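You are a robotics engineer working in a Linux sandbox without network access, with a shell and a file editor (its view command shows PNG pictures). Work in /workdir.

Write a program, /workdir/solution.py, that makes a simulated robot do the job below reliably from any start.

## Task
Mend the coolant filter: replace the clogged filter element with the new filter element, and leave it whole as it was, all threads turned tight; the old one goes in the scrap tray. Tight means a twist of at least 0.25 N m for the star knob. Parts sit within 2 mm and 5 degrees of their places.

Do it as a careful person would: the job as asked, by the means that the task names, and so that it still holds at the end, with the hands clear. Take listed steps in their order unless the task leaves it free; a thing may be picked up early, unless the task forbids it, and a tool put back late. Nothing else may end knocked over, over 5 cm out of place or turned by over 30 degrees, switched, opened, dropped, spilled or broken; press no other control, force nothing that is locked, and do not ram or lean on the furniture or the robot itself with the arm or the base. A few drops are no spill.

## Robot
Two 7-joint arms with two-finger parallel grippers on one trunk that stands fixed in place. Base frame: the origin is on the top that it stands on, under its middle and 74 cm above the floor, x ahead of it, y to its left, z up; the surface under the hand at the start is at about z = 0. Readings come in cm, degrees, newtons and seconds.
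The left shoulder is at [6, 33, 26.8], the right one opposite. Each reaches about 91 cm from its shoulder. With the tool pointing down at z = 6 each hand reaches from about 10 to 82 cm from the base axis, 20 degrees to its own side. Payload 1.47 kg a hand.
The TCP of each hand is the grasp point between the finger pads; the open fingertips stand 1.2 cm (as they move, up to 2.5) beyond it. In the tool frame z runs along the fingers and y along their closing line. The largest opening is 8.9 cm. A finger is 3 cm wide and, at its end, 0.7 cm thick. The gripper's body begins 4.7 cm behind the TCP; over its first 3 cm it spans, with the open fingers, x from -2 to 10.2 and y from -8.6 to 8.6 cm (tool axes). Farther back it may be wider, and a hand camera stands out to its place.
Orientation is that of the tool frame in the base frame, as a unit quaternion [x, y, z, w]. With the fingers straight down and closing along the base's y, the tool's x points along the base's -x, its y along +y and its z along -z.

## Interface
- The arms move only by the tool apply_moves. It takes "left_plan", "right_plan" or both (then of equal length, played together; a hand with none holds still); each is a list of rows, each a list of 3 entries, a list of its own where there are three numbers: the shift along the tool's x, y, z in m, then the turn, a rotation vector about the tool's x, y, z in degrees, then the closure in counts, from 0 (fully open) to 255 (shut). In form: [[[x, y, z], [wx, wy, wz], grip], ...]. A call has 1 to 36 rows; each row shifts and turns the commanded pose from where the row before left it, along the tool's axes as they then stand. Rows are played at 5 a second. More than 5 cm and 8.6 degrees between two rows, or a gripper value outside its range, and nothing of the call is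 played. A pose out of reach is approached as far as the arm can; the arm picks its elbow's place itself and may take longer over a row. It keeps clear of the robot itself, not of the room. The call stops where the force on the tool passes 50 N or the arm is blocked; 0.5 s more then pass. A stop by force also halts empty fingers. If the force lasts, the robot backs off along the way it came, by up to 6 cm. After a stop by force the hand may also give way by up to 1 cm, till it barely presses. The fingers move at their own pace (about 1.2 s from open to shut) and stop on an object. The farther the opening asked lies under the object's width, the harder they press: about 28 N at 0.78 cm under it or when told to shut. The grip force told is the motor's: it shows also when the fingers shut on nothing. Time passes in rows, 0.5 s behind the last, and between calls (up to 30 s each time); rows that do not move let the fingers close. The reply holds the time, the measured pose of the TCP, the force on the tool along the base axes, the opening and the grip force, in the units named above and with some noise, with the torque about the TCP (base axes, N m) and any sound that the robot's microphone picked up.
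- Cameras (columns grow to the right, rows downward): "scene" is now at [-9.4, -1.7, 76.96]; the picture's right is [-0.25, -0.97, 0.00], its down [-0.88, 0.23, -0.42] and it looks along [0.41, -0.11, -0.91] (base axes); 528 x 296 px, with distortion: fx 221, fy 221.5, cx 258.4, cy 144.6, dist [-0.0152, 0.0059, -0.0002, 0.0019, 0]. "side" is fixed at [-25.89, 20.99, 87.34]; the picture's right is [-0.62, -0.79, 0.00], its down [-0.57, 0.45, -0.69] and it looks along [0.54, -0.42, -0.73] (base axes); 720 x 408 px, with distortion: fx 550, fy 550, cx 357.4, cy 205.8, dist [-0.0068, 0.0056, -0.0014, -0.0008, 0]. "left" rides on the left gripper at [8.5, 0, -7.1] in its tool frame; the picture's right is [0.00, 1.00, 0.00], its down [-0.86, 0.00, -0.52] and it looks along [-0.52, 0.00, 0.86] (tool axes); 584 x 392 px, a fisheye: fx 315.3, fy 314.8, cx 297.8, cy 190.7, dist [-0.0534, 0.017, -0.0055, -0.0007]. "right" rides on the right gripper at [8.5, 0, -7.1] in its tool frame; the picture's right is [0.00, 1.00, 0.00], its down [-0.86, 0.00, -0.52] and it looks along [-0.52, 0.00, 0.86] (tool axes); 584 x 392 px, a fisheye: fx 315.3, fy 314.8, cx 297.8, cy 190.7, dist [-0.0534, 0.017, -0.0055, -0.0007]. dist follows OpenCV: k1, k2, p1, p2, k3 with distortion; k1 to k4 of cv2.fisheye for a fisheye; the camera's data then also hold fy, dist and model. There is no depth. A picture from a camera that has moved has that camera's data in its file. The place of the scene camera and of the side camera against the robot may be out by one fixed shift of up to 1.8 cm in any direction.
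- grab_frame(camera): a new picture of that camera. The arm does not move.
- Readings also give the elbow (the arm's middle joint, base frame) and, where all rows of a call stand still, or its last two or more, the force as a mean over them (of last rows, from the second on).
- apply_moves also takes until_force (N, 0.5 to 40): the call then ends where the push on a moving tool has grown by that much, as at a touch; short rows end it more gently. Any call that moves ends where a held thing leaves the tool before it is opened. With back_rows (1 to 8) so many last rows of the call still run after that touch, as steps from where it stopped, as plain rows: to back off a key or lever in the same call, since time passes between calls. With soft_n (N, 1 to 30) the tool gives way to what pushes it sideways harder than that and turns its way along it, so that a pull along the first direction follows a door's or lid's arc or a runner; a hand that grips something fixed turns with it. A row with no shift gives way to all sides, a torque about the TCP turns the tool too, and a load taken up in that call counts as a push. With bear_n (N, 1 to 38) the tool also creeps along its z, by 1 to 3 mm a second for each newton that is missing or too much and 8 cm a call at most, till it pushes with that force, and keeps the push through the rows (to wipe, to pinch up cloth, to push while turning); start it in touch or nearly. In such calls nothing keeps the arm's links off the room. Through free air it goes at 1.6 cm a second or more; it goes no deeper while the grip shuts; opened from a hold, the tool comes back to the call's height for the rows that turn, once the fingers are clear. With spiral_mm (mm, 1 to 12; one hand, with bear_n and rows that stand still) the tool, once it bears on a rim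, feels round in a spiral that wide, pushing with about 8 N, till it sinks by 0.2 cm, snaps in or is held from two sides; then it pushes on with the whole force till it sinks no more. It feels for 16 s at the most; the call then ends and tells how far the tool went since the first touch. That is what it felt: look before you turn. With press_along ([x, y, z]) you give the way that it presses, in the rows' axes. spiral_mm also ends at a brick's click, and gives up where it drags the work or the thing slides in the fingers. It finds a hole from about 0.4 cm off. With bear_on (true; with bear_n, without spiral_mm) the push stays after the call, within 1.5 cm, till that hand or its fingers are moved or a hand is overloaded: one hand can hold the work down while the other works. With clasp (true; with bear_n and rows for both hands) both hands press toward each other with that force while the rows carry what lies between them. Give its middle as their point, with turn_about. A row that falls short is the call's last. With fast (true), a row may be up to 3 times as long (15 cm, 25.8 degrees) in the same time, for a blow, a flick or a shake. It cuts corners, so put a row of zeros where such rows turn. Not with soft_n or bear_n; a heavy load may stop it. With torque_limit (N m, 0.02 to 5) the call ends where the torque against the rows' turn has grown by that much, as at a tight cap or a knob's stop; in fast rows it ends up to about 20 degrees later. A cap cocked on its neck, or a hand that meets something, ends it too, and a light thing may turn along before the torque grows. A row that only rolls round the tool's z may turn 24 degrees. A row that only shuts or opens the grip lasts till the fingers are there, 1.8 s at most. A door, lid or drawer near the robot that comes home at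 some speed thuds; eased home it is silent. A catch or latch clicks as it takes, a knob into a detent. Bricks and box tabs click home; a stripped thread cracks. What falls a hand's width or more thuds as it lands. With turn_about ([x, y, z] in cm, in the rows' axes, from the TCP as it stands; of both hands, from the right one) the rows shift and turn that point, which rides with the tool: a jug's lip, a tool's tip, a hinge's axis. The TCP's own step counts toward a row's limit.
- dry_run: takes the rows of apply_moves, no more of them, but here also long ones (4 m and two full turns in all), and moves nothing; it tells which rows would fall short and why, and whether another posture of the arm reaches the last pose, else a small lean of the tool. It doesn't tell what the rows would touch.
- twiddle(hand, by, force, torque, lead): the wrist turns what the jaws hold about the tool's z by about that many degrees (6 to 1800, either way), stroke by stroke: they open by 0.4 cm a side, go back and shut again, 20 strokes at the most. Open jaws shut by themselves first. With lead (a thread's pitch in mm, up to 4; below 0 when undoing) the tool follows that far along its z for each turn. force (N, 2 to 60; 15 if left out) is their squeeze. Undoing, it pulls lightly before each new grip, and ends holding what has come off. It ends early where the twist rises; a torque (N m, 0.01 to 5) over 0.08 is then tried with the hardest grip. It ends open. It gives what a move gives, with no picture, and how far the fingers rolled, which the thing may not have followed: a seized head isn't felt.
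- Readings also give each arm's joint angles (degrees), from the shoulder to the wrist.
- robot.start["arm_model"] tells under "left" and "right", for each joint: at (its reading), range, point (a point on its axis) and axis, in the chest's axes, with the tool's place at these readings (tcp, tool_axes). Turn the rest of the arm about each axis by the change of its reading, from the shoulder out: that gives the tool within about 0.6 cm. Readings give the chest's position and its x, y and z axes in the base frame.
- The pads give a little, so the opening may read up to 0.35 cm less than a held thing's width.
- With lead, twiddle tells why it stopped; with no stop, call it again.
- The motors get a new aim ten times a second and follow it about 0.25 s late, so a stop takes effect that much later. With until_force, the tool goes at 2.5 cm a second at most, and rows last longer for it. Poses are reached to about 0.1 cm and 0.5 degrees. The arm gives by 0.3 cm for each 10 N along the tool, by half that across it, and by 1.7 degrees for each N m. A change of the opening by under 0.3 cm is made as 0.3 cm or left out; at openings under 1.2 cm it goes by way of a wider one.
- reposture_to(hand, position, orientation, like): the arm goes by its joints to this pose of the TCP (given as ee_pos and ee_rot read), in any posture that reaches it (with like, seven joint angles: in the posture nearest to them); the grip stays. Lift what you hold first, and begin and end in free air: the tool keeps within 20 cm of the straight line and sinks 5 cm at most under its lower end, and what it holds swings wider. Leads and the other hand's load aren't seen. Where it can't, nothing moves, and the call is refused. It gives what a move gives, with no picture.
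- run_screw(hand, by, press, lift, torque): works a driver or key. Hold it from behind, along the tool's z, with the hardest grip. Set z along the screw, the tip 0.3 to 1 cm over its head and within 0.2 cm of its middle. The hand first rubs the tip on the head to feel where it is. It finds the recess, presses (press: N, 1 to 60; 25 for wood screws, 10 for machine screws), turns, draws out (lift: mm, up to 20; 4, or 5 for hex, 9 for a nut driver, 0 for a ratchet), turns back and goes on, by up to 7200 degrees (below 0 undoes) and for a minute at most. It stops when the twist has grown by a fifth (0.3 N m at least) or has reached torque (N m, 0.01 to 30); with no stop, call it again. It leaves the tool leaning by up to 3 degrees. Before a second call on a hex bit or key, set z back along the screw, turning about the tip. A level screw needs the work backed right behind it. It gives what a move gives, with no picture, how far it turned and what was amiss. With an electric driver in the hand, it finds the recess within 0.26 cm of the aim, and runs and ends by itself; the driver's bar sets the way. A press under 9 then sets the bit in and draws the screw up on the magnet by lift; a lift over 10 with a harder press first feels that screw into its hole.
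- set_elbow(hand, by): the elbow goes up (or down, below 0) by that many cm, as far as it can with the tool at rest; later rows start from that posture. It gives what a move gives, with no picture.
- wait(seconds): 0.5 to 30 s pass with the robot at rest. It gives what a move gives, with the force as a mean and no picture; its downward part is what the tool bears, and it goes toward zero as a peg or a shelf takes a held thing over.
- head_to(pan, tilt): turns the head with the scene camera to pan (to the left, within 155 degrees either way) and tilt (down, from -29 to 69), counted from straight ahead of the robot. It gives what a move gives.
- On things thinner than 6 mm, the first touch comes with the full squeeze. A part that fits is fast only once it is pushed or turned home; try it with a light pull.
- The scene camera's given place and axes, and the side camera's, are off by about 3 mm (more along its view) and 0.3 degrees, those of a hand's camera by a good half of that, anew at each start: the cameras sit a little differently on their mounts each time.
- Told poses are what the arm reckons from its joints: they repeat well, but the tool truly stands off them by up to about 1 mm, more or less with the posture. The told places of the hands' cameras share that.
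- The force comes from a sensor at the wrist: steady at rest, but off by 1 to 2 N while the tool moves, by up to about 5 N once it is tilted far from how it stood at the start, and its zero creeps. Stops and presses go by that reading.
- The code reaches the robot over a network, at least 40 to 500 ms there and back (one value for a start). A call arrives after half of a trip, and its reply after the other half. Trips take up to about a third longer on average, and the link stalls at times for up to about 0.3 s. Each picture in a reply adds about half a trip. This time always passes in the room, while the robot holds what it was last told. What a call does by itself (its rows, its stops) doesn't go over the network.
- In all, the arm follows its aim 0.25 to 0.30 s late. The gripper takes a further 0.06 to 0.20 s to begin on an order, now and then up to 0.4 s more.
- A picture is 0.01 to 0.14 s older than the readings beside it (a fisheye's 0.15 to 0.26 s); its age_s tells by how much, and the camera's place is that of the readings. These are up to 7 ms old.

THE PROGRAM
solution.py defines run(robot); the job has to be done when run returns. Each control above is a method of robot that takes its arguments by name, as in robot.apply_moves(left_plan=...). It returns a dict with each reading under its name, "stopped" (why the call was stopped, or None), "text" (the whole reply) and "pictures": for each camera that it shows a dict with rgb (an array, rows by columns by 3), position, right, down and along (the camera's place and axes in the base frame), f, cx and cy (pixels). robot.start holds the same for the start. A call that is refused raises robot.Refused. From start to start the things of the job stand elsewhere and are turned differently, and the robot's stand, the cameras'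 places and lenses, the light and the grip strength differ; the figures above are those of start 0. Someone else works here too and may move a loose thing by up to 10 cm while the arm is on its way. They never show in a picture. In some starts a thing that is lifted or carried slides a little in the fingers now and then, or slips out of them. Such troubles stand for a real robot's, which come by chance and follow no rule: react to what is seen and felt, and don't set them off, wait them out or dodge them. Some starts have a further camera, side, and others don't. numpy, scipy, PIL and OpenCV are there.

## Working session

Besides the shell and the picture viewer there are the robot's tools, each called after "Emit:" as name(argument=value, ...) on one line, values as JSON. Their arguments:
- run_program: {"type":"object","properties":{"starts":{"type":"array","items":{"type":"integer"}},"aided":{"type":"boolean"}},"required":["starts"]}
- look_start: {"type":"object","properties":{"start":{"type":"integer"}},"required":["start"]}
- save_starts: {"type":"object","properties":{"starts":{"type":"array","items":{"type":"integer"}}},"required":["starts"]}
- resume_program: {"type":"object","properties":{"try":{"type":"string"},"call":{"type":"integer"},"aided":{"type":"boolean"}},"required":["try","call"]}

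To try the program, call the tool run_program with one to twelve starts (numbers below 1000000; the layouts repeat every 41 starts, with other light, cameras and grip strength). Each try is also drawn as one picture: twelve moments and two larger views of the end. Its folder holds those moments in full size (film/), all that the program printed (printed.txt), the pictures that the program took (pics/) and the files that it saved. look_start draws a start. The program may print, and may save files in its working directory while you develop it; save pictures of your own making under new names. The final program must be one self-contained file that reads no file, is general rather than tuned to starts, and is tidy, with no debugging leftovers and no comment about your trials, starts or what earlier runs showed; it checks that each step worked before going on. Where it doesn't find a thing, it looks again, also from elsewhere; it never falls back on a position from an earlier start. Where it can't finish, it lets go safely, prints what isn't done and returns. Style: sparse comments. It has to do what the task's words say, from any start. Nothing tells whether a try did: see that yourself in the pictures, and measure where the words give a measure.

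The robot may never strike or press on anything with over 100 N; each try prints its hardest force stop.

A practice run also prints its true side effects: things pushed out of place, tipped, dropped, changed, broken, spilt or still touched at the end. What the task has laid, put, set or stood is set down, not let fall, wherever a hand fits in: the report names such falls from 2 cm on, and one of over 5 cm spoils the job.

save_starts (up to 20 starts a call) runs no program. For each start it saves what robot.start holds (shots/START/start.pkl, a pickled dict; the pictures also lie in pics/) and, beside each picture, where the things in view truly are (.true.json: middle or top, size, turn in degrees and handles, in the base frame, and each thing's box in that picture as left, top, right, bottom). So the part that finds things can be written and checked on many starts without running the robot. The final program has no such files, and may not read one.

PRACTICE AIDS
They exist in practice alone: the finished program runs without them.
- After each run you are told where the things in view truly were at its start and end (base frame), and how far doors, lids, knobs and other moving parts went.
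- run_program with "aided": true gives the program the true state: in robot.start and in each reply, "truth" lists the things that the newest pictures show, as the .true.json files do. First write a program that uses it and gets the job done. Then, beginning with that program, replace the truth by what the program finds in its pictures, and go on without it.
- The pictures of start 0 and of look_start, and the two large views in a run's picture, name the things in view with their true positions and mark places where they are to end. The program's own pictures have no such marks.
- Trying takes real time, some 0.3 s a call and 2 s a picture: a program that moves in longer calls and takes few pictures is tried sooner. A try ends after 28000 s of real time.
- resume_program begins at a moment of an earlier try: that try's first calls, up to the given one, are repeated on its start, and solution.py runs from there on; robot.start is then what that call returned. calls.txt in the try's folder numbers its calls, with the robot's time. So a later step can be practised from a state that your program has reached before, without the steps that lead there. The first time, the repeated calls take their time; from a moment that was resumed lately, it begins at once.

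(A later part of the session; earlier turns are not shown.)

Emit:
run_program(starts=[186,190,191,192,129,166,167,168,169,171,172,173], aided=true)

```text
start 186: the program ran to its end; ended at 1011 s after 541 calls; force stops 0; side effects: none; picture: runs/032_start186/film.png
truly, at the start (base frame, cm): new filter element middle [5.7, -8.5, 3.2], turned 156.0 degrees; filter bowl middle [17.7, -4.2, 8.1], turned -45.0 degrees; sealing collar middle [17.7, -4.2, 13.2], turned -45.0 degrees; star knob middle [17.7, -4.2, 14.8], turned -45.0 degrees; filter scrap top [30.5, -17.3, 0.4], turned -74.0 degrees; leaflet middle [45.1, 15.4, 13.3], turned -61.0 degrees; scrap tray middle [30.5, -17.3, 1.5], turned -74.0 degrees; white air tube middle [53.6, -27.4, 0.4]; white plug middle [63.9, -17.4, 0.6], turned -45.0 degrees; yellow plug middle [51.3, -45.5, 0.6], turned -45.0 degrees; red plug middle [47.5, -41.6, 0.6], turned -45.0 degrees
truly, at the end (base frame, cm): new filter element middle [17.7, -4.3, 7.3], turned -171.0 degrees; filter bowl middle [17.6, -4.3, 8.1], turned -45.0 degrees; sealing collar middle [17.7, -4.3, 13.2], turned 3.0 degrees; star knob middle [17.7, -4.2, 14.8], turned 97.0 degrees; clogged filter element middle [30.7, -17.9, 3.6], turned -37.0 degrees; filter scrap top [30.6, -17.5, 0.4], turned -74.0 degrees; scrap tray middle [30.6, -17.5, 1.5], turned -74.0 degrees; white plug middle [43.6, -37.8, 0.6], turned -45.0 degrees; white air tube middle [53.6, -27.4, 0.4]; leaflet middle [45.1, 15.4, 13.3], turned -61.0 degrees; red plug middle [47.5, -41.6, 0.6], turned -45.0 degrees; red air tube middle [57.5, -31.3, 0.4]; white plug middle [63.9, -17.4, 0.6], turned -45.0 degrees
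Trying again: the left arm could not go on
Trying again: the left arm could not go on
Trying again: the left arm could not go on
The filter has its new element, and the knob is tight at 0.35 N m.

start 190: the program ran to its end; ended at 869 s after 450 calls; force stops 10, the hardest at 67 N; side effects: none; picture: runs/032_start190/film.png
truly, at the start (base frame, cm): new filter element middle [3.2, -9.6, 3.2], turned 73.0 degrees; filter bowl middle [19.5, -0.5, 8.1], turned -90.0 degrees; sealing collar middle [19.5, -0.5, 13.2], turned -90.0 degrees; star knob middle [19.5, -0.5, 14.8], turned -90.0 degrees; filter scrap top [27.0, -15.6, 0.4], turned -76.0 degrees; leaflet middle [55.5, -16.3, 13.3], turned -88.0 degrees; white plug middle [42.9, -42.5, 0.6], turned -90.0 degrees; white air tube middle [28.5, -42.3, 0.4]; red plug middle [42.9, -48.0, 0.6], turned -90.0 degrees; scrap tray middle [27.0, -15.6, 1.5], turned -76.0 degrees; red air tube middle [28.5, -47.8, 0.4]; yellow plug middle [42.9, -53.5, 0.6], turned -90.0 degrees; yellow air tube middle [28.5, -53.3, 0.4]; white plug middle [14.1, -42.5, 0.6], turned -90.0 degrees; red plug middle [14.1, -48.0, 0.6], turned -90.0 degrees
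truly, at the end (base frame, cm): new filter element middle [19.5, -0.5, 7.3], turned 84.0 degrees; element retainer middle [19.5, -0.6, 11.0], turned -78.0 degrees; filter bowl middle [66.7, 18.5, 2.8], turned 179.0 degrees; sealing collar middle [13.1, -14.0, 0.4], turned -103.0 degrees; star knob middle [37.6, -4.2, 1.3], turned 77.0 degrees; clogged filter element middle [27.5, -16.0, 3.6], turned -86.0 degrees; filter scrap top [27.1, -15.8, 0.4], turned -76.0 degrees; leaflet middle [55.5, -16.3, 13.3], turned -88.0 degrees
ying again: stopped in row 4 (left hand): the force on the tool passed its limit at 67 N (the readings are f
Trying again: stopped in row 15 (left hand): the force on the tool passed its limit at 66 N (the readings are
Trying again: stopped in row 3 (left hand): the force on the tool passed its limit at 65 N (the readings are f
Stopped: the filter bowl could not be brought to its place
Not done: fit the filter bowl; fit the sealing collar; fit the star knob; check that the clogged element is in

start 191: the program ran to its end; ended at 748 s after 409 calls; force stops 0; side effects: filter bowl on the floor; picture: runs/032_start191/film.png
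truly, at the start (base frame, cm): new filter element middle [11.1, -11.7, 3.2], turned -162.0 degrees; filter bowl middle [19.5, -0.5, 8.1], turned -90.0 degrees; sealing collar middle [19.5, -0.5, 13.2], turned -90.0 degrees; star knob middle [19.5, -0.5, 14.8], turned -90.0 degrees; filter scrap top [27.6, -17.4, 0.4], turned -100.0 degrees; white plug middle [42.9, -42.5, 0.6], turned -90.0 degrees; red plug middle [42.9, -48.0, 0.6], turned -90.0 degrees; yellow plug middle [42.9, -53.5, 0.6], turned -90.0 degrees; white air tube middle [28.5, -42.3, 0.4]; red air tube middle [28.5, -47.8, 0.4]; leaflet middle [51.0, -5.6, 13.3], turned -87.0 degrees; yellow air tube middle [28.5, -53.3, 0.4]; tube chart middle [57.3, -69.5, 13.3], turned -90.0 degrees; white plug middle [14.1, -42.5, 0.6], turned -90.0 degrees; red plug middle [14.1, -48.0, 0.6], turned -90.0 degrees; scrap tray middle [27.6, -17.4, 1.5], turned -100.0 degrees
truly, at the end (base frame, cm): new filter element middle [19.5, -0.5, 7.3], turned -145.0 degrees; element retainer middle [19.5, -0.5, 11.0], turned -90.0 degrees; filter bowl middle [-5.3, -12.5, -71.1], turned -117.0 degrees; sealing collar middle [31.0, 5.9, 0.4], turned -69.0 degrees; star knob middle [40.1, -2.9, 1.5], turned -41.0 degrees; clogged filter element middle [28.1, -18.1, 3.6], turned -88.0 degrees; filter scrap top [27.9, -20.5, 0.4], turned -108.0 degrees; scrap tray middle [27.9, -20.5, 1.5], turned -108.0 degrees; leaflet middle [53.1, -5.7, 13.3], turned -92.0 degrees
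Trying again: the left arm could not go on
Trying again: filter bowl: the fingers met something
Trying again: filter bowl: the fingers met something
Trying again: filter bowl: the fingers met something
Trying again: filter bowl: the fingers met something
Trying again: the left arm could not go on
Stopped: cannot find the filter bowl
Not done: fit the filter bowl; fit the sealing collar; fit the star knob; check that the clogged element is in

start 192: the program ran to its end; ended at 676 s after 375 calls; force stops 0; side effects: none; picture: runs/032_start192/film.png
truly, at the start (base frame, cm): new filter element middle [15.8, 2.4, 3.2], turned 171.0 degrees; filter bowl middle [24.5, -5.5, 8.1], turned -90.0 degrees; sealing collar middle [24.5, -5.5, 13.2], turned -90.0 degrees; star knob middle [24.5, -5.5, 14.8], turned -90.0 degrees; filter scrap top [33.2, -24.5, 0.4], turned -74.0 degrees; white plug middle [47.9, -47.5, 0.6], turned -90.0 degrees; red plug middle [47.9, -53.0, 0.6], turned -90.0 degrees; yellow plug middle [47.9, -58.5, 0.6], turned -90.0 degrees; white air tube middle [33.5, -47.3, 0.4]; red air tube middle [33.5, -52.8, 0.4]; yellow air tube middle [33.5, -58.3, 0.4]; leaflet middle [55.3, -10.9, 13.3], turned -82.0 degrees; tube chart middle [62.3, -74.5, 13.3], turned -90.0 degrees; white plug middle [19.1, -47.5, 0.6], turned -90.0 degrees; red plug middle [19.1, -53.0, 0.6], turned -90.0 degrees; scrap tray middle [33.2, -24.5, 1.5], turned -74.0 degrees
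truly, at the end (base frame, cm): new filter element middle [24.5, -5.5, 7.3], turned 179.0 degrees; filter bowl middle [24.5, -5.5, 8.1], turned -90.0 degrees; sealing collar middle [24.5, -5.5, 13.2], turned -92.0 degrees; star knob middle [24.5, -5.5, 14.8], turned 51.0 degrees; clogged filter element middle [33.5, -25.1, 3.6], turned -91.0 degrees; filter scrap top [33.2, -24.5, 0.4], turned -74.0 degrees; scrap tray middle [33.2, -24.5, 1.5], turned -74.0 degrees; leaflet middle [55.3, -10.9, 13.3], turned -82.0 degrees; white air tube middle [33.5, -47.3, 0.4]; white plug middle [19.1, -47.5, 0.6], turned -90.0 degrees
Trying again: the left arm could not go on
Trying again: the left arm could not go on
The filter has its new element, and the knob is tight at 0.44 N m.

start 129: the program ran to its end; ended at 1149 s after 613 calls; force stops 0; side effects: filter clogged was dropped, not set down; picture: runs/032_start129/film.png
truly, at the start (base frame, cm): new filter element middle [6.9, -16.0, 3.2], turned -37.0 degrees; filter bowl middle [19.5, -0.5, 8.1], turned -90.0 degrees; sealing collar middle [19.5, -0.5, 13.2], turned -90.0 degrees; star knob middle [19.5, -0.5, 14.8], turned -90.0 degrees; filter scrap top [25.4, -19.5, 0.4], turned -118.0 degrees; leaflet middle [51.2, 4.3, 13.3], turned -77.0 degrees; white plug middle [42.9, -42.5, 0.6], turned -90.0 degrees; red plug middle [42.9, -48.0, 0.6], turned -90.0 degrees; yellow plug middle [42.9, -53.5, 0.6], turned -90.0 degrees; white air tube middle [28.5, -42.3, 0.4]; red air tube middle [28.5, -47.8, 0.4]; yellow air tube middle [28.5, -53.3, 0.4]; scrap tray middle [25.4, -19.5, 1.5], turned -118.0 degrees; tube chart middle [57.3, -69.5, 13.3], turned -90.0 degrees
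truly, at the end (base frame, cm): new filter element middle [19.5, -0.5, 7.3], turned -5.0 degrees; filter bowl middle [19.5, -0.5, 8.1], turned -88.0 degrees; sealing collar middle [19.5, -0.5, 13.2], turned -91.0 degrees; star knob middle [19.5, -0.5, 14.8], turned 142.0 degrees; clogged filter element middle [21.9, -22.1, 4.0], turned -97.0 degrees; filter scrap top [25.7, -19.8, 0.4], turned -119.0 degrees; scrap tray middle [25.7, -19.8, 1.5], turned -119.0 degrees; white air tube middle [28.5, -42.3, 0.4]; white plug middle [14.1, -42.5, 0.6], turned -90.0 degrees; leaflet middle [51.2, 4.3, 13.3], turned -77.0 degrees; white plug middle [42.9, -42.5, 0.6], turned -90.0 degrees; red air tube middle [28.5, -47.8, 0.4]; red plug middle [14.1, -48.0, 0.6], turned -90.0 degrees; red plug middle [42.9, -48.0, 0.6], turned -90.0 degrees
Trying again: the left arm could not go on
Trying again: the left arm could not go on
Trying again: the left arm could not go on
The filter has its new element, and the knob is tight at 0.35 N m.

start 166: the program ran to its end; ended at 1523 s after 773 calls; force stops 0; side effects: filter clogged was dropped, not set down; filter bowl was dropped, not set down; picture: runs/032_start166/film.png
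truly, at the start (base frame, cm): new filter element middle [10.6, 55.0, 3.2], turned 61.0 degrees; filter bowl middle [29.5, 49.5, 8.1], turned -90.0 degrees; sealing collar middle [29.5, 49.5, 13.2], turned -90.0 degrees; star knob middle [29.5, 49.5, 14.8], turned -90.0 degrees; filter scrap top [22.3, 27.9, 0.4], turned -123.0 degrees; leaflet middle [60.9, 46.7, 13.3], turned -93.0 degrees; white plug middle [24.1, 7.5, 0.6], turned -90.0 degrees; red plug middle [24.1, 2.0, 0.6], turned -90.0 degrees; red air tube middle [38.5, 2.2, 0.4]; white air tube middle [38.5, 7.7, 0.4]; yellow plug middle [24.1, -3.5, 0.6], turned -90.0 degrees; yellow air tube middle [38.5, -3.3, 0.4]; scrap tray middle [22.3, 27.9, 1.5], turned -123.0 degrees; white plug middle [52.9, 7.5, 0.6], turned -90.0 degrees; red plug middle [52.9, 2.0, 0.6], turned -90.0 degrees
truly, at the end (base frame, cm): new filter element middle [29.5, 49.5, 7.3], turned 33.0 degrees; filter bowl middle [29.6, 49.5, 8.1], turned -48.0 degrees; sealing collar middle [29.6, 49.4, 13.2], turned -96.0 degrees; star knob middle [29.5, 49.5, 14.8], turned -97.0 degrees; clogged filter element middle [22.1, 27.9, 3.6], turned 179.0 degrees; filter scrap top [22.2, 27.9, 0.4], turned -123.0 degrees; scrap tray middle [22.2, 27.9, 1.5], turned -123.0 degrees; white air tube middle [38.5, 7.7, 0.4]; white plug middle [24.1, 7.5, 0.6], turned -90.0 degrees; red air tube middle [38.5, 2.2, 0.4]; red plug middle [24.1, 2.0, 0.6], turned -90.0 degrees; white plug middle [52.9, 7.5, 0.6], turned -90.0 degrees; yellow air tube middle [38.5, -3.3, 0.4]; yellow plug middle [24.1, -3.5, 0.6], turned -90.0 degrees; red plug middle [52.9, 2.0, 0.6], turned -90.0 degrees; leaflet middle [62.3, 45.9, 13.3], turned -97.0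 degrees
Trying again: the left arm could not go on
Trying again: the left arm could not go on
Trying again: element retainer: the fingers did not close on it
Trying again: the left arm could not go on
Trying again: stopped in row 17 (left hand): the held thing left the tool
The filter has its new element, and the knob is tight at 0.48 N m.

start 167: the program ran to its end; ended at 841 s after 457 calls; force stops 1, the hardest at 53 N; side effects: filter clogged was dropped, not set down; picture: runs/032_start167/film.png
truly, at the start (base frame, cm): new filter element middle [6.6, -18.3, 3.2], turned 2.0 degrees; filter bowl middle [19.5, -0.5, 8.1], turned -90.0 degrees; sealing collar middle [19.5, -0.5, 13.2], turned -90.0 degrees; star knob middle [19.5, -0.5, 14.8], turned -90.0 degrees; filter scrap top [27.4, -20.3, 0.4], turned -88.0 degrees; leaflet middle [52.6, -2.1, 13.3], turned -96.0 degrees; scrap tray middle [27.4, -20.3, 1.5], turned -88.0 degrees; white air tube middle [28.5, -42.3, 0.4]; white plug middle [42.9, -42.5, 0.6], turned -90.0 degrees; red air tube middle [28.5, -47.8, 0.4]; red plug middle [42.9, -48.0, 0.6], turned -90.0 degrees; yellow air tube middle [28.5, -53.3, 0.4]; yellow plug middle [42.9, -53.5, 0.6], turned -90.0 degrees
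truly, at the end (base frame, cm): new filter element middle [19.5, -0.5, 7.3], turned 60.0 degrees; element retainer middle [19.6, -0.5, 11.0], turned -106.0 degrees; filter bowl middle [18.3, 0.5, 16.9], turned -121.0 degrees; sealing collar middle [31.0, -6.0, 0.4], turned -80.0 degrees; star knob middle [30.8, 3.6, 1.3], turned -43.0 degrees; clogged filter element middle [26.9, -21.3, 3.6], turned -86.0 degrees; filter scrap top [27.4, -20.3, 0.4], turned -88.0 degrees; scrap tray middle [27.4, -20.3, 1.5], turned -88.0 degrees; leaflet middle [52.6, -2.1, 13.3], turned -96.0 degrees; white air tube middle [28.5, -42.3, 0.4]; white plug middle [14.1, -42.5, 0.6], turned -90.0 degrees
Trying again: the left arm could not go on
Trying again: the left arm could not go on
Stopped: cannot find the filter bowl
Not done: fit the filter bowl; fit the sealing collar; fit the star knob; check that the clogged element is in

start 168: the program ran to its end; ended at 1156 s after 513 calls; force stops 0; side effects: filter clogged was dropped, not set down; picture: runs/032_start168/film.png
truly, at the start (base frame, cm): new filter element middle [4.9, -16.0, 3.2], turned -105.0 degrees; filter bowl middle [19.5, -0.5, 8.1], turned -90.0 degrees; sealing collar middle [19.5, -0.5, 13.2], turned -90.0 degrees; star knob middle [19.5, -0.5, 14.8], turned -90.0 degrees; filter scrap top [28.2, -19.8, 0.4], turned -105.0 degrees; white air tube middle [28.5, -42.3, 0.4]; red air tube middle [28.5, -47.8, 0.4]; white plug middle [42.9, -42.5, 0.6], turned -90.0 degrees; leaflet middle [50.4, -15.7, 13.3], turned -99.0 degrees; red plug middle [42.9, -48.0, 0.6], turned -90.0 degrees; yellow air tube middle [28.5, -53.3, 0.4]; yellow plug middle [42.9, -53.5, 0.6],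 turned -90.0 degrees; white plug middle [14.1, -42.5, 0.6], turned -90.0 degrees; red plug middle [14.1, -48.0, 0.6], turned -90.0 degrees; yellow plug middle [14.1, -53.5, 0.6], turned -90.0 degrees; scrap tray middle [28.2, -19.8, 1.5], turned -105.0 degrees
truly, at the end (base frame, cm): new filter element middle [19.5, -0.5, 7.3], turned -112.0 degrees; filter bowl middle [19.5, -0.5, 8.1], turned 26.0 degrees; sealing collar middle [19.5, -0.4, 13.2], turned -100.0 degrees; star knob middle [19.5, -0.5, 14.8], turned -35.0 degrees; clogged filter element middle [29.9, -19.7, 3.6], turned -86.0 degrees; filter scrap top [28.2, -19.8, 0.4], turned -105.0 degrees; scrap tray middle [28.2, -19.8, 1.5], turned -105.0 degrees; leaflet middle [50.6, -15.7, 13.3], turned -98.0 degrees; white air tube middle [28.5, -42.3, 0.4]; white plug middle [14.1, -42.5, 0.6], turned -90.0 degrees; white plug middle [42.9, -42.5, 0.6], turned -90.0 degrees; red air tube middle [28.5, -47.8, 0.4]; red plug middle [14.1, -48.0, 0.6], turned -90.0 degrees; red plug middle [42.9, -48.0, 0.6], turned -90.0 degrees
Trying again: the left arm could not go on
Trying again: the left arm could not go on
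Trying again: the left arm could not go on
The filter has its new element, and the knob is tight at 0.41 N m.

start 169: the program ran to its end; ended at 1813 s after 946 calls; force stops 0; side effects: none; picture: runs/032_start169/film.png
truly, at the start (base frame, cm): new filter element middle [23.4, -12.6, 3.2], turned -51.0 degrees; filter bowl middle [14.5, -10.5, 8.1], turned -90.0 degrees; sealing collar middle [14.5, -10.5, 13.2], turned -90.0 degrees; star knob middle [14.5, -10.5, 14.8], turned -90.0 degrees; filter scrap top [24.4, -28.6, 0.4], turned -96.0 degrees; leaflet middle [48.3, -28.5, 13.3], turned -94.0 degrees; white plug middle [37.9, -52.5, 0.6], turned -90.0 degrees; white air tube middle [23.5, -52.3, 0.4]; red plug middle [37.9, -58.0, 0.6], turned -90.0 degrees; red air tube middle [23.5, -57.8, 0.4]
truly, at the end (base frame, cm): new filter element middle [14.5, -10.5, 7.3], turned -65.0 degrees; filter bowl middle [14.5, -10.5, 8.1], turned -107.0 degrees; sealing collar middle [14.5, -10.5, 13.2], turned -109.0 degrees; star knob middle [14.5, -10.5, 14.8], turned -39.0 degrees; clogged filter element middle [24.6, -29.0, 3.6], turned -85.0 degrees; filter scrap top [24.4, -28.8, 0.4], turned -96.0 degrees; scrap tray middle [24.4, -28.8, 1.5], turned -96.0 degrees; leaflet middle [48.5, -28.8, 13.3], turned -94.0 degrees; white air tube middle [23.5, -52.3, 0.4]
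Trying again: the left arm could not go on
Trying again: the left arm could not go on
Trying again: the left arm could not go on
Trying again: star knob: it is not between the fingers
Trying again: the knob did not take the thread
The filter has its new element, and the knob is tight at 0.42 N m.

start 171: the program ran to its end; ended at 866 s after 462 calls; force stops 0; side effects: none; picture: runs/032_start171/film.png
truly, at the start (base frame, cm): new filter element middle [2.0, -14.9, 3.2], turned -62.0 degrees; filter bowl middle [19.5, -0.5, 8.1], turned -90.0 degrees; sealing collar middle [19.5, -0.5, 13.2], turned -90.0 degrees; star knob middle [19.5, -0.5, 14.8], turned -90.0 degrees; filter scrap top [19.6, -17.8, 0.4], turned -73.0 degrees; leaflet middle [49.7, -12.6, 13.3], turned -97.0 degrees; white air tube middle [28.5, -42.3, 0.4]; white plug middle [42.9, -42.5, 0.6], turned -90.0 degrees; red air tube middle [28.5, -47.8, 0.4]; red plug middle [42.9, -48.0, 0.6], turned -90.0 degrees; yellow air tube middle [28.5, -53.3, 0.4]; yellow plug middle [42.9, -53.5, 0.6], turned -90.0 degrees; white plug middle [14.1, -42.5, 0.6], turned -90.0 degrees; red plug middle [14.1, -48.0, 0.6], turned -90.0 degrees; yellow plug middle [14.1, -53.5, 0.6], turned -90.0 degrees; scrap tray middle [19.6, -17.8, 1.5], turned -73.0 degrees
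truly, at the end (base frame, cm): new filter element middle [19.5, -0.5, 7.3], turned -35.0 degrees; filter bowl middle [19.5, -0.5, 8.1], turned -119.0 degrees; sealing collar middle [19.5, -0.5, 13.2], turned 158.0 degrees; star knob middle [19.5, -0.5, 14.8], turned 177.0 degrees; clogged filter element middle [19.5, -17.9, 3.6], turned -97.0 degrees; filter scrap top [19.6, -17.8, 0.4], turned -73.0 degrees; scrap tray middle [19.6, -17.8, 1.5], turned -73.0 degrees; leaflet middle [49.7, -12.6, 13.3], turned -97.0 degrees; white plug middle [14.1, -42.5, 0.6], turned -90.0 degrees; white air tube middle [28.5, -42.3, 0.4]; red plug middle [14.1, -48.0, 0.6], turned -90.0 degrees; red air tube middle [28.5, -47.8, 0.4]; white plug middle [42.9, -42.5, 0.6], turned -90.0 degrees
Trying again: the left arm could not go on
Trying again: the left arm could not go on
Trying again: the left arm could not go on
The filter has its new element, and the knob is tight at 0.38 N m.

start 172: the program ran to its end; ended at 884 s after 474 calls; force stops 0; side effects: filter clogged was dropped, not set down; picture: runs/032_start172/film.png
truly, at the start (base frame, cm): new filter element middle [35.6, -9.7, 3.2], turned -60.0 degrees; filter bowl middle [24.5, -5.5, 8.1], turned -90.0 degrees; sealing collar middle [24.5, -5.5, 13.2], turned -90.0 degrees; star knob middle [24.5, -5.5, 14.8], turned -90.0 degrees; filter scrap top [23.6, -27.5, 0.4], turned -58.0 degrees; leaflet middle [56.9, -3.3, 13.3], turned -75.0 degrees; white plug middle [47.9, -47.5, 0.6], turned -90.0 degrees; white air tube middle [33.5, -47.3, 0.4]; red plug middle [47.9, -53.0, 0.6], turned -90.0 degrees; red air tube middle [33.5, -52.8, 0.4]
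truly, at the end (base frame, cm): new filter element middle [24.5, -5.5, 7.3], turned -19.0 degrees; filter bowl middle [24.5, -5.5, 8.1], turned -90.0 degrees; sealing collar middle [24.6, -5.5, 13.2], turned -92.0 degrees; star knob middle [24.5, -5.5, 14.8], turned 22.0 degrees; clogged filter element middle [24.3, -31.4, 2.5], turned -57.0 degrees; filter scrap top [23.7, -27.4, 0.4], turned -58.0 degrees; scrap tray middle [23.7, -27.4, 1.5], turned -58.0 degrees; white plug middle [19.1, -47.5, 0.6], turned -90.0 degrees; white air tube middle [33.5, -47.3, 0.4]; leaflet middle [56.9, -3.3, 13.3], turned -75.0 degrees; red plug middle [19.1, -53.0, 0.6], turned -90.0 degrees
Trying again: the left arm could not go on
Trying again: the left arm could not go on
Trying again: the left arm could not go on
The filter has its new element, and the knob is tight at 0.34 N m.

start 173: the program ran to its end; ended at 768 s after 396 calls; force stops 0; side effects: filter clogged was dropped, not set down; picture: runs/032_start173/film.png
truly, at the start (base frame, cm): new filter element middle [19.1, -15.3, 3.2], turned -169.0 degrees; filter bowl middle [29.5, -10.5, 8.1], turned -90.0 degrees; sealing collar middle [29.5, -10.5, 13.2], turned -90.0 degrees; star knob middle [29.5, -10.5, 14.8], turned -90.0 degrees; filter scrap top [31.7, -29.3, 0.4], turned -93.0 degrees; leaflet middle [58.5, -14.9, 13.3], turned -76.0 degrees; white air tube middle [38.5, -52.3, 0.4]; white plug middle [24.1, -52.5, 0.6], turned -90.0 degrees; red air tube middle [38.5, -57.8, 0.4]; red plug middle [24.1, -58.0, 0.6], turned -90.0 degrees; yellow air tube middle [38.5, -63.3, 0.4]; yellow plug middle [24.1, -63.5, 0.6], turned -90.0 degrees
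truly, at the end (base frame, cm): new filter element middle [29.5, -10.6, 7.3], turned -156.0 degrees; filter bowl middle [29.5, -10.5, 8.1], turned -93.0 degrees; sealing collar middle [29.5, -10.5, 13.2], turned -104.0 degrees; star knob middle [29.5, -10.5, 14.8], turned 29.0 degrees; clogged filter element middle [33.1, -28.0, 3.6], turned -95.0 degrees; filter scrap top [31.7, -29.3, 0.4], turned -93.0 degrees; scrap tray middle [31.7, -29.3, 1.5], turned -93.0 degrees; leaflet middle [58.5, -14.9, 13.3], turned -76.0 degrees; white plug middle [24.1, -52.5, 0.6], turned -90.0 degrees
Trying again: the left arm could not go on
Trying again: the left arm could not go on
The filter has its new element, and the knob is tight at 0.37 N m.
```

```bash
cd /workdir; for s in 190 191 167; do echo == $s; awk '/STEP 8/{f=1} f' runs/032_start$s/notes.txt | cut -c1-170 | head -42; done
```

```text
== 190
[298 t540] STEP 8 fit the filter bowl  real 1080
[302 t547]   confirm filter bowl True [35.02 11.94  4.7 ] err [ 0.02 -0.06 -0.  ] tilt 0/0
[309 t558]   took filter bowl w 5.78 [34.98 11.89  4.7 ] err [-0.02 -0.01  0.  ] tilt 0/0 seen-taken [ 0.12 -0.03 -0.31] 0.3
[314 t569] DROP filter bowl at [19.47 -0.61 23.57]
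Trying again: the left arm could not go on
[337 t614]   inspect filter bowl [66.73 18.48  2.9 ] -> 1.28 [66.71 18.46  2.9 ] err [ 0.01 -0.04  0.1 ] tilt 88/90
[337 t614] seek filter bowl [66.71 18.46  2.9 ] err [ 0.01 -0.04  0.1 ] tilt 88/90
[338 t614]     move 40.1 polar [ 62. -14.   8.  46.  60.] overhang -22
Trying again: stopped in row 20 (left hand): the force on the tool passed its limit at 59 N (the readings are from after the stop)
[355 t655]   inspect filter bowl [66.57 18.35  2.9 ] -> 1.31 [66.61 18.37  3.01] err [-0.09 -0.13  0.21] tilt 87/90
[355 t655] seek filter bowl [66.61 18.37  3.01] err [-0.09 -0.13  0.21] tilt 87/90
[356 t655]     move 42.9 polar [ 62. -15.   9.  46.  60.] overhang -22
Trying again: stopped in row 20 (left hand): the force on the tool passed its limit at 57 N (the readings are from after the stop)
[373 t696]   inspect filter bowl [66.56 18.41  2.9 ] -> 1.3 [66.63 18.39  2.94] err [-0.07 -0.11  0.14] tilt 89/90
[373 t696] seek filter bowl [66.63 18.39  2.94] err [-0.07 -0.11  0.14] tilt 89/90
[374 t696]     move 52.9 polar [ 62. -15.   8.  46.  60.] overhang -22
Trying again: stopped in row 20 (left hand): the force on the tool passed its limit at 64 N (the readings are from after the stop)
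[390 t737]   inspect filter bowl [66.52 18.77  2.9 ] -> 1.32 [66.65 18.37  2.8 ] err [-0.05 -0.13  0.  ] tilt 89/90
[390 t737] seek filter bowl [66.65 18.37  2.8 ] err [-0.05 -0.13  0.  ] tilt 89/90
[391 t737]     move 58.0 polar [ 62. -14.   8.  15.  60.] overhang -17
Trying again: stopped in row 3 (left hand): the force on the tool passed its limit at 56 N (the readings are from after the stop)
[407 t774]   inspect filter bowl [66.6  18.41  2.9 ] -> 1.34 [66.67 18.41  2.84] err [-0.03 -0.09  0.04] tilt 89/90
[407 t774] seek filter bowl [66.67 18.41  2.84] err [-0.03 -0.09  0.04] tilt 89/90
[408 t774]     move 58.1 polar [ 62. -13.   8. -15.  60.] overhang -16
Trying again: stopped in row 4 (left hand): the force on the tool passed its limit at 67 N (the readings are from after the stop)
[429 t823]   inspect filter bowl [66.56 18.65  2.9 ] -> 1.29 [66.63 18.7   3.  ] err [-0.07  0.2   0.2 ] tilt 90/90
[429 t823] seek filter bowl [66.63 18.7   3.  ] err [-0.07  0.2   0.2 ] tilt 90/90
[430 t823]     move 57.7 polar [ 62. -14.   8.  46.  60.] overhang -22
Trying again: stopped in row 15 (left hand): the force on the tool passed its limit at 66 N (the readings are from after the stop)
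[446 t860]   inspect filter bowl [66.58 18.41  2.9 ] -> 1.31 [66.65 18.37  2.8 ] err [-0.05 -0.13 -0.  ] tilt 90/90
[446 t860] seek filter bowl [66.65 18.37  2.8 ] err [-0.05 -0.13 -0.  ] tilt 90/90
[447 t860]     move 68.0 polar [ 62. -14.   8.  15.  60.] overhang -17
Trying again: stopped in row 3 (left hand): the force on the tool passed its limit at 65 N (the readings are from after the stop)
Stopped: the filter bowl could not be brought to its place
Not done: fit the filter bowl; fit the sealing collar; fit the star knob; check that the clogged element is in the tray
[450 t869] END real 1655 {'apply_moves': 964, 'reposture_to': 30, 'dry_run': 161, 'grab_frame': 244, 'wait': 12, 'set_elbow': 3} cpu 147
== 191
[216 t381] STEP 8 fit the filter bowl  real 759
[217 t381]     move 71.8 polar [ 52. -53.   4. 152. -20.] overhang -23
[218 t381]     move 4.7 polar [  54.  -54.    9. -105.  -30.] overhang -27
[241 t430]   inspect filter bowl [36.67 -7.13  2.9 ] -> 1.28 [36.66 -7.09  2.95] err [ 0.16 -0.19  0.15] tilt 90/90
[241 t430] seek filter bowl [36.66 -7.09  2.95] err [ 0.16 -0.19  0.15] tilt 90/90
[242 t430]     move 57.6 polar [ 49. -52.   4. -10.  15.] overhang -22
[245 t442]   confirm filter bowl True [36.65 -7.15  2.95] err [ 0.15 -0.25  0.15] tilt 93/90
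[249 t448]   confirm filter bowl True [36.67 -7.11  2.95] err [ 0.17 -0.21  0.15] tilt 93/90
Trying again: filter bowl: the fingers met something
[250 t448]     move 67.3 polar [ 51. -53.   4. -28. -32.] overhang -33
[275 t497]   inspect filter bowl [36.27 -4.18  2.9 ] -> 1.26 [36.16 -3.77  2.97] err [-0.04  0.13  0.07] tilt 89/90
[275 t497] seek filter bowl [36.16 -3.77  2.97] err [-0.04  0.13  0.07] tilt 89/90
[276 t497]     move 46.6 polar [ 46. -50.   4. 149. -20.] overhang -20
[300 t548]   inspect filter bowl [35.96 -2.08  2.9 ] -> 1.29 [36.06 -2.06  2.97] err [ 0.16 -0.26  0.07] tilt 90/90
[300 t548] seek filter bowl [36.06 -2.06  2.97] err [ 0.16 -0.26  0.07] tilt 90/90
[301 t548]     move 52.9 polar [ 45. -49.   4. -16.   0.] overhang -21
[303 t559]   confirm filter bowl True [36.07 -2.09  2.97] err [ 0.17 -0.29  0.07] tilt 89/90
[307 t566]   confirm filter bowl True [35.79 -2.19  2.97] err [ 0.19 -0.29  0.07] tilt 89/90
Trying again: filter bowl: the fingers met something
[310 t570]     move 54.9 polar [ 46. -50.   4. 165.   0.] overhang -22
[312 t578]   confirm filter bowl True [35.74 -2.09  2.97] err [ 0.14 -0.19  0.07] tilt 90/90
[316 t584]   confirm filter bowl True [34.84 -2.21  2.97] err [0.04 0.09 0.07] tilt 89/90
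Trying again: filter bowl: the fingers met something
[319 t592]     move 36.1 polar [ 45. -50.   4. 146. -20.] overhang -20
[322 t600]   confirm filter bowl True [34.85 -2.29  2.97] err [0.05 0.01 0.07] tilt 90/90
[326 t606]   confirm filter bowl True [34.82 -2.31  2.97] err [ 0.02 -0.01  0.07] tilt 89/90
Trying again: filter bowl: the fingers met something
[331 t615]     move 46.0 polar [ 45. -51.   4. 146. -20.] overhang -20
[334 t623]   confirm filter bowl True [34.81 -2.26  2.97] err [0.01 0.04 0.07] tilt 89/90
[341 t634]   took filter bowl w 5.81 [34.86 -2.26  2.97] err [-0.04  0.44  0.07] tilt 89/90 seen-taken [-0.42 -0.01  0.2 ] 3.1
[343 t636]     move 18.5 polar [ 48. -11.   6. -91.  60.] overhang -6
[348 t651] DROP filter bowl at [50.92 18.21 34.39]
Trying again: the left arm could not go on
Stopped: cannot find the filter bowl
Not done: fit the filter bowl; fit the sealing collar; fit the star knob; check that the clogged element is in the tray
[409 t748] END real 1434 {'apply_moves': 909, 'reposture_to': 22, 'dry_run': 105, 'grab_frame': 209, 'wait': 7, 'set_elbow': 11} cpu 101
== 167
[232 t420] STEP 8 fit the filter bowl  real 879
[236 t428]   confirm filter bowl True [35.93 12.94  4.7 ] err [-0.17 -0.06  0.  ] tilt 0/0
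[243 t439]   took filter bowl w 5.79 [35.94 12.9   4.7 ] err [-0.16  0.    0.  ] tilt 0/0 seen-taken [ 0.09  0.01 -0.29] 0.5
[248 t449] DROP filter bowl at [30.31  6.34 23.51]
Trying again: the left arm could not go on
[267 t482]   inspect filter bowl [32.44 13.31  2.9 ] -> 1.27 [32.39 13.46  2.91] err [-0.11 -0.24  0.01] tilt 89/90
[267 t482] seek filter bowl [32.39 13.46  2.91] err [-0.11 -0.24  0.01] tilt 89/90
[268 t482]     move 9.0 polar [ 33. -38.   3. 118.  60.] overhang -30
[275 t500]   confirm filter bowl True [32.43 13.36  2.91] err [-0.07 -0.34  0.01] tilt 92/90
[282 t511]   took filter bowl w 5.76 [32.43 13.36  2.91] err [-0.07 -0.34  0.01] tilt 92/90 seen-taken [ 0.23 -0.02 -0.27] 2.7
[285 t514]     move 15.4 polar [  52.  -54.    6. -104.  -30.] overhang -27
[293 t530]   load filter bowl w 5.68 [37.17 -8.96 11.75] err [-0.03  0.04  0.35] tilt 3/180 SLID 
[298 t538]   confirm filter bowl True [37.21 -8.94  4.7 ] err [ 0.01  0.06 -6.7 ] tilt 0/180 (unseen)
[299 t538]     move 7.0 polar [  52.  -54.    8. -105.  -15.] overhang -25
[304 t545]   confirm filter bowl True [37.09 -9.01  4.7 ] err [-0.11 -0.01 -6.7 ] tilt 0/180 (unseen)
[311 t555]   took filter bowl w 5.68 [37.09 -9.    4.7 ] err [ 0.09 -0.    0.  ] tilt 0/180 seen-taken [ 0.07  0.04 -0.47] 0.0
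[313 t558]     move 9.2 polar [ 49. -81.   8.   0. -15.] overhang -29
[317 t565]   load filter bowl w 5.68 [ 13.99 -14.99  11.63] err [-0.01  0.11 -0.07] tilt 0/180  
[322 t572]   confirm filter bowl True [ 13.91 -14.96   4.7 ] err [-0.09  0.14  0.  ] tilt 0/180
[326 t577]   confirm filter bowl True [ 13.88 -15.13   4.7 ] err [-0.12 -0.03  0.  ] tilt 0/180
[333 t588]   took filter bowl w 5.68 [ 13.92 -15.13   4.7 ] err [ 0.02 -0.03  0.  ] tilt 0/180 seen-taken [ 0.18  0.07 -0.48] 1.6
[337 t593]   load filter bowl w 5.68 [19.42 -0.54 20.32] err [ 0.02 -0.04  0.02] tilt 0/180  
[350 t645]   confirm filter bowl True [19.43 -0.56 12.35] err [-0.07 -0.16 -4.35] tilt 0/180
[353 t647]   confirm filter bowl False [19.43 -0.56 12.35] err [-0.07 -0.16 -4.35] tilt 0/180
[374 t686]   inspect filter bowl [19.24  5.69  4.7 ] -> 0 None truth ([19.6, 1.7, 16.7], 152)
[395 t721]   inspect filter bowl [10.28 -6.18  4.7 ] -> 0 None truth ([20.4, -1.5, 16.8], 163)
[403 t735]   inspect filter bowl [ 9.56 -2.03  2.9 ] -> 0 None truth ([20.9, 0.3, 16.8], 159)
[431 t788]   inspect filter bowl [15.98  9.37  2.9 ] -> 0.0 [17.16  7.24  2.97] err [ -2.34   7.74 -13.73] tilt 90/180
[436 t794]   inspect filter bowl [12.21 13.43  4.7 ] -> 0.0 [11.84  8.79  2.92] err [ -6.76  10.89 -13.88] tilt 87/157
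[456 t836]   inspect filter bowl [17.01 -7.36  4.7 ] -> 0 None truth ([18.3, 0.5, 16.9], 160)
Stopped: cannot find the filter bowl
Not done: fit the filter bowl; fit the sealing collar; fit the star knob; check that the clogged element is in the tray
[457 t841] END real 1811 {'apply_moves': 1113, 'reposture_to': 6, 'dry_run': 151, 'grab_frame': 249, 'wait': 7, 'set_elbow': 32} cpu 150
```

```bash
cd /workdir && awk '$1>=338 && $1<=342' runs/032_start190/log.txt | cut -c1-330; awk '$1>=391 && $1<=393' runs/032_start190/log.txt | cut -c1-330; grep -n "axis" runs/032_start190/notes.txt | cut -c1-150; cat src/b1_parts.py | sed -n 1,120p
```

```text
339 grip<draw_out<approach<grasp apply l  t 624.9 [60.68, 14.9, 19.94] F [0.39, -0.46, -0.42] Tz 0.01 w 0.0 21.1 J [20, 22, -2, 94, 1, 65, -131] 
340 attempt<draw_out<approach<grasp apply l  t 629.4 [62.72, 14.81, 29.96] F [0.0, -0.6, -1.8] Tz 0.04 w 0.0 0.1 J [31, 22, -16, 78, 5, 78, -37] stops so far: 1, the hardest at 59 N / stopped in row 20 (left hand): the force on the tool passed its limit at 59 N (the readings are from after the stop); the commanded pose is now th
341 attempt<rise<reposture<recover apply l  t 631.1 [61.97, 15.1, 38.18] F [0.14, -0.31, -0.08] Tz 0.01 w 0.0 0.1 J [26, 29, -16, 52, 8, 100, -37] stops so far: 1, the hardest at 59 N
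342 reposture<recover<one repos l  t 633.4 [19.43, -0.51, 35.98] F [0.6, -0.5, -0.5] Tz 0.02 w 0.0 0.0 J [66, -22, 2, 117, 1, 85, 0] stops so far: 1, the hardest at 59 N
392 grip<draw_out<approach<grasp apply l  t 744.3 [59.82, 21.86, 29.81] F [0.09, -0.37, -0.09] Tz 0.02 w 0.0 23.0 J [34, 11, -25, 94, 7, 71, 18] stops so far: 4, the hardest at 64 N
393 attempt<draw_out<approach<grasp apply l  t 745.5 [59.53, 21.79, 30.21] F [-0.3, -0.2, -0.3] Tz 0.01 w 0.0 0.0 J [34, 12, -26, 92, 6, 75, 20] stops so far: 5, the hardest at 64 N / stopped in row 3 (left hand): the force on the tool passed its limit at 56 N (the readings are from after the stop); the commanded pose is now the
3:[22 t34] axis [19.48 -0.54  0.  ] err [-0.02 -0.04] base 90 wall 23.8 cam [ 0.11 -0.14 -0.11] [-0.23  0.18  0.  ]

# ---------------------------------------------------------------- the parts

@dataclass(frozen=True)
class Drum:
    """One round step of a part; low and high count from the part's foot, a bore shows in an end face."""
    radius: float
    low: float
    high: float
    colour: str
    bore: float = 0.0
    lobes: int = 0


@dataclass(frozen=True)
class Part:
    name: str
    drums: tuple
    seat: float     # height of its foot when it is fitted
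    hold: float     # height above its foot of the pads' middle
    width: float
    gap: float      # opening of the jaws round it
    rests: tuple    # tilts at which it can come to rest

    @property
    def height(self):
        return max(d.high for d in self.drums)

    @property
    def radius(self):
        return max(d.radius for d in self.drums)

    @property
    def tall(self):
        return self.height > 4

    def sag(self, tilt):
        """How far its lowest point lies under the middle of its foot."""
        c, s = np.cos(np.radians(tilt)), np.sin(np.radians(tilt))
        return max(d.radius * s - z * c for d in self.drums for z in (d.low, d.high))


@dataclass
class Pose:
    foot: np.ndarray
    rot: Rotation

    @property
    def axis(self):
        return self.rot.apply(UP)

    @property
    def tilt(self):
        return between(self.axis, UP)

    @property
    def level(self):
        return abs(self.tilt - 90) > 80

    def at(self, height):
        return self.foot + height * self.axis

    def __mul__(self, other):
        return Pose(self.foot + self.rot.apply(other.foot), self.rot * other.rot)

    def inv(self):
        return Pose(-self.rot.inv().apply(self.foot), self.rot.inv())


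@dataclass
class Block:
    """A thing on the bench: an oblong of these half sides, grown by the radius. If hollow, only its wall."""
    middle: np.ndarray
    top: float
    radius: float = 0.0
    half: tuple = (0, 0)
    yaw: float = 0.0
    hollow: bool = False

    def distance(self, points):
        beyond = abs((points - self.middle) @ toward(self.yaw + np.array([0, 90])).T) - self.half
        return np.linalg.norm(np.maximum(beyond, 0), axis=-1) + np.minimum(beyond.max(-1), 0) - self.radius

    def depth(self, points):
        """How far the deepest of the points lies within 1 cm of it."""
        distance = abs(self.distance(points)) - 0.2 if self.hollow else self.distance(points)
        return max(1 + np.minimum(-distance, self.top - points[:, 2]).max(), 0)


def standing(foot):
    return Pose(np.array(foot, float), Rotation.identity())


def element(name, caps, pleats):
    drums = Drum(2.2, 0, 0.4, caps, 0.85), Drum(2.13, 0.4, 6.0, pleats), Drum(2.2, 6.0, 6.4, caps, 0.85)
    return Part(name, drums, seat=4.1, hold=5.2, width=4.3, gap=6.8, rests=(0, 90))


KNOB = Part('star knob', (Drum(0.8, 0, 1.15, 'black', 0.38), Drum(1.84, 1.15, 2.5, 'black', 0.38, lobes=7)),
            seat=13.6, hold=1.75, width=3.8, gap=5.4, rests=(0, 49, 90, 180))
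COLLAR = Part('sealing collar', (Drum(1.19, 0, 0.78, 'shiny'), Drum(1.2, 0.78, 0.8, 'copper', 0.5)),
              seat=12.8, hold=1.32, width=2.35, gap=4.0, rests=(0, 90))
BOWL = Part('filter bowl', (Drum(2.9, 0, 9.1, 'blue', 2.6), Drum(1.2, 9.1, 9.4, 'blue', 0.48)),
            seat=3.4, hold=6.8, width=5.75, gap=8.9, rests=(0, 90, 180))
RETAINER = Part('element retainer', (Drum(0.85, 0, 0.5, 'black', 0.48), Drum(1.9, 0.5, 0.8, 'black'),
                                     Drum(1.07, 0.8, 2.0, 'black', 0.48)),
                seat=10.0, hold=2.2, width=2.15, gap=4.4, rests=(0, 26, 128, 180))
OLD = element('clogged filter element', 'tan', 'brown')
NEW = element('new filter element', 'white', 'grey')
FILTER = Part('filter', (Drum(2.9, 0, 9.1, 'blue'), Drum(1.2, 9.1, 10.2, 'shiny'),
                         Drum(1.84, 11.35, 12.7, 'black', 0.38, lobes=7)),
              seat=BOWL.seat, hold=0, width=0, gap=0, rests=(0,))

ROD_TOP, BLOCK_TOP, PLATE_TOP = 14.4, 3.4, 0.4
PLATE, BLOCK, PORTS = (7.1, 3.8), (4.2, 3.8), (7.0, 0.9)        # half sides
TRAY, TRAY_FLOOR, TRAY_TOP = (6.35, 5.6), 0.4, 3.0
PAD = 1.3       # from the TCP to the pads' middle
PITCH = 0.125
LOBE = 360 / 7
```

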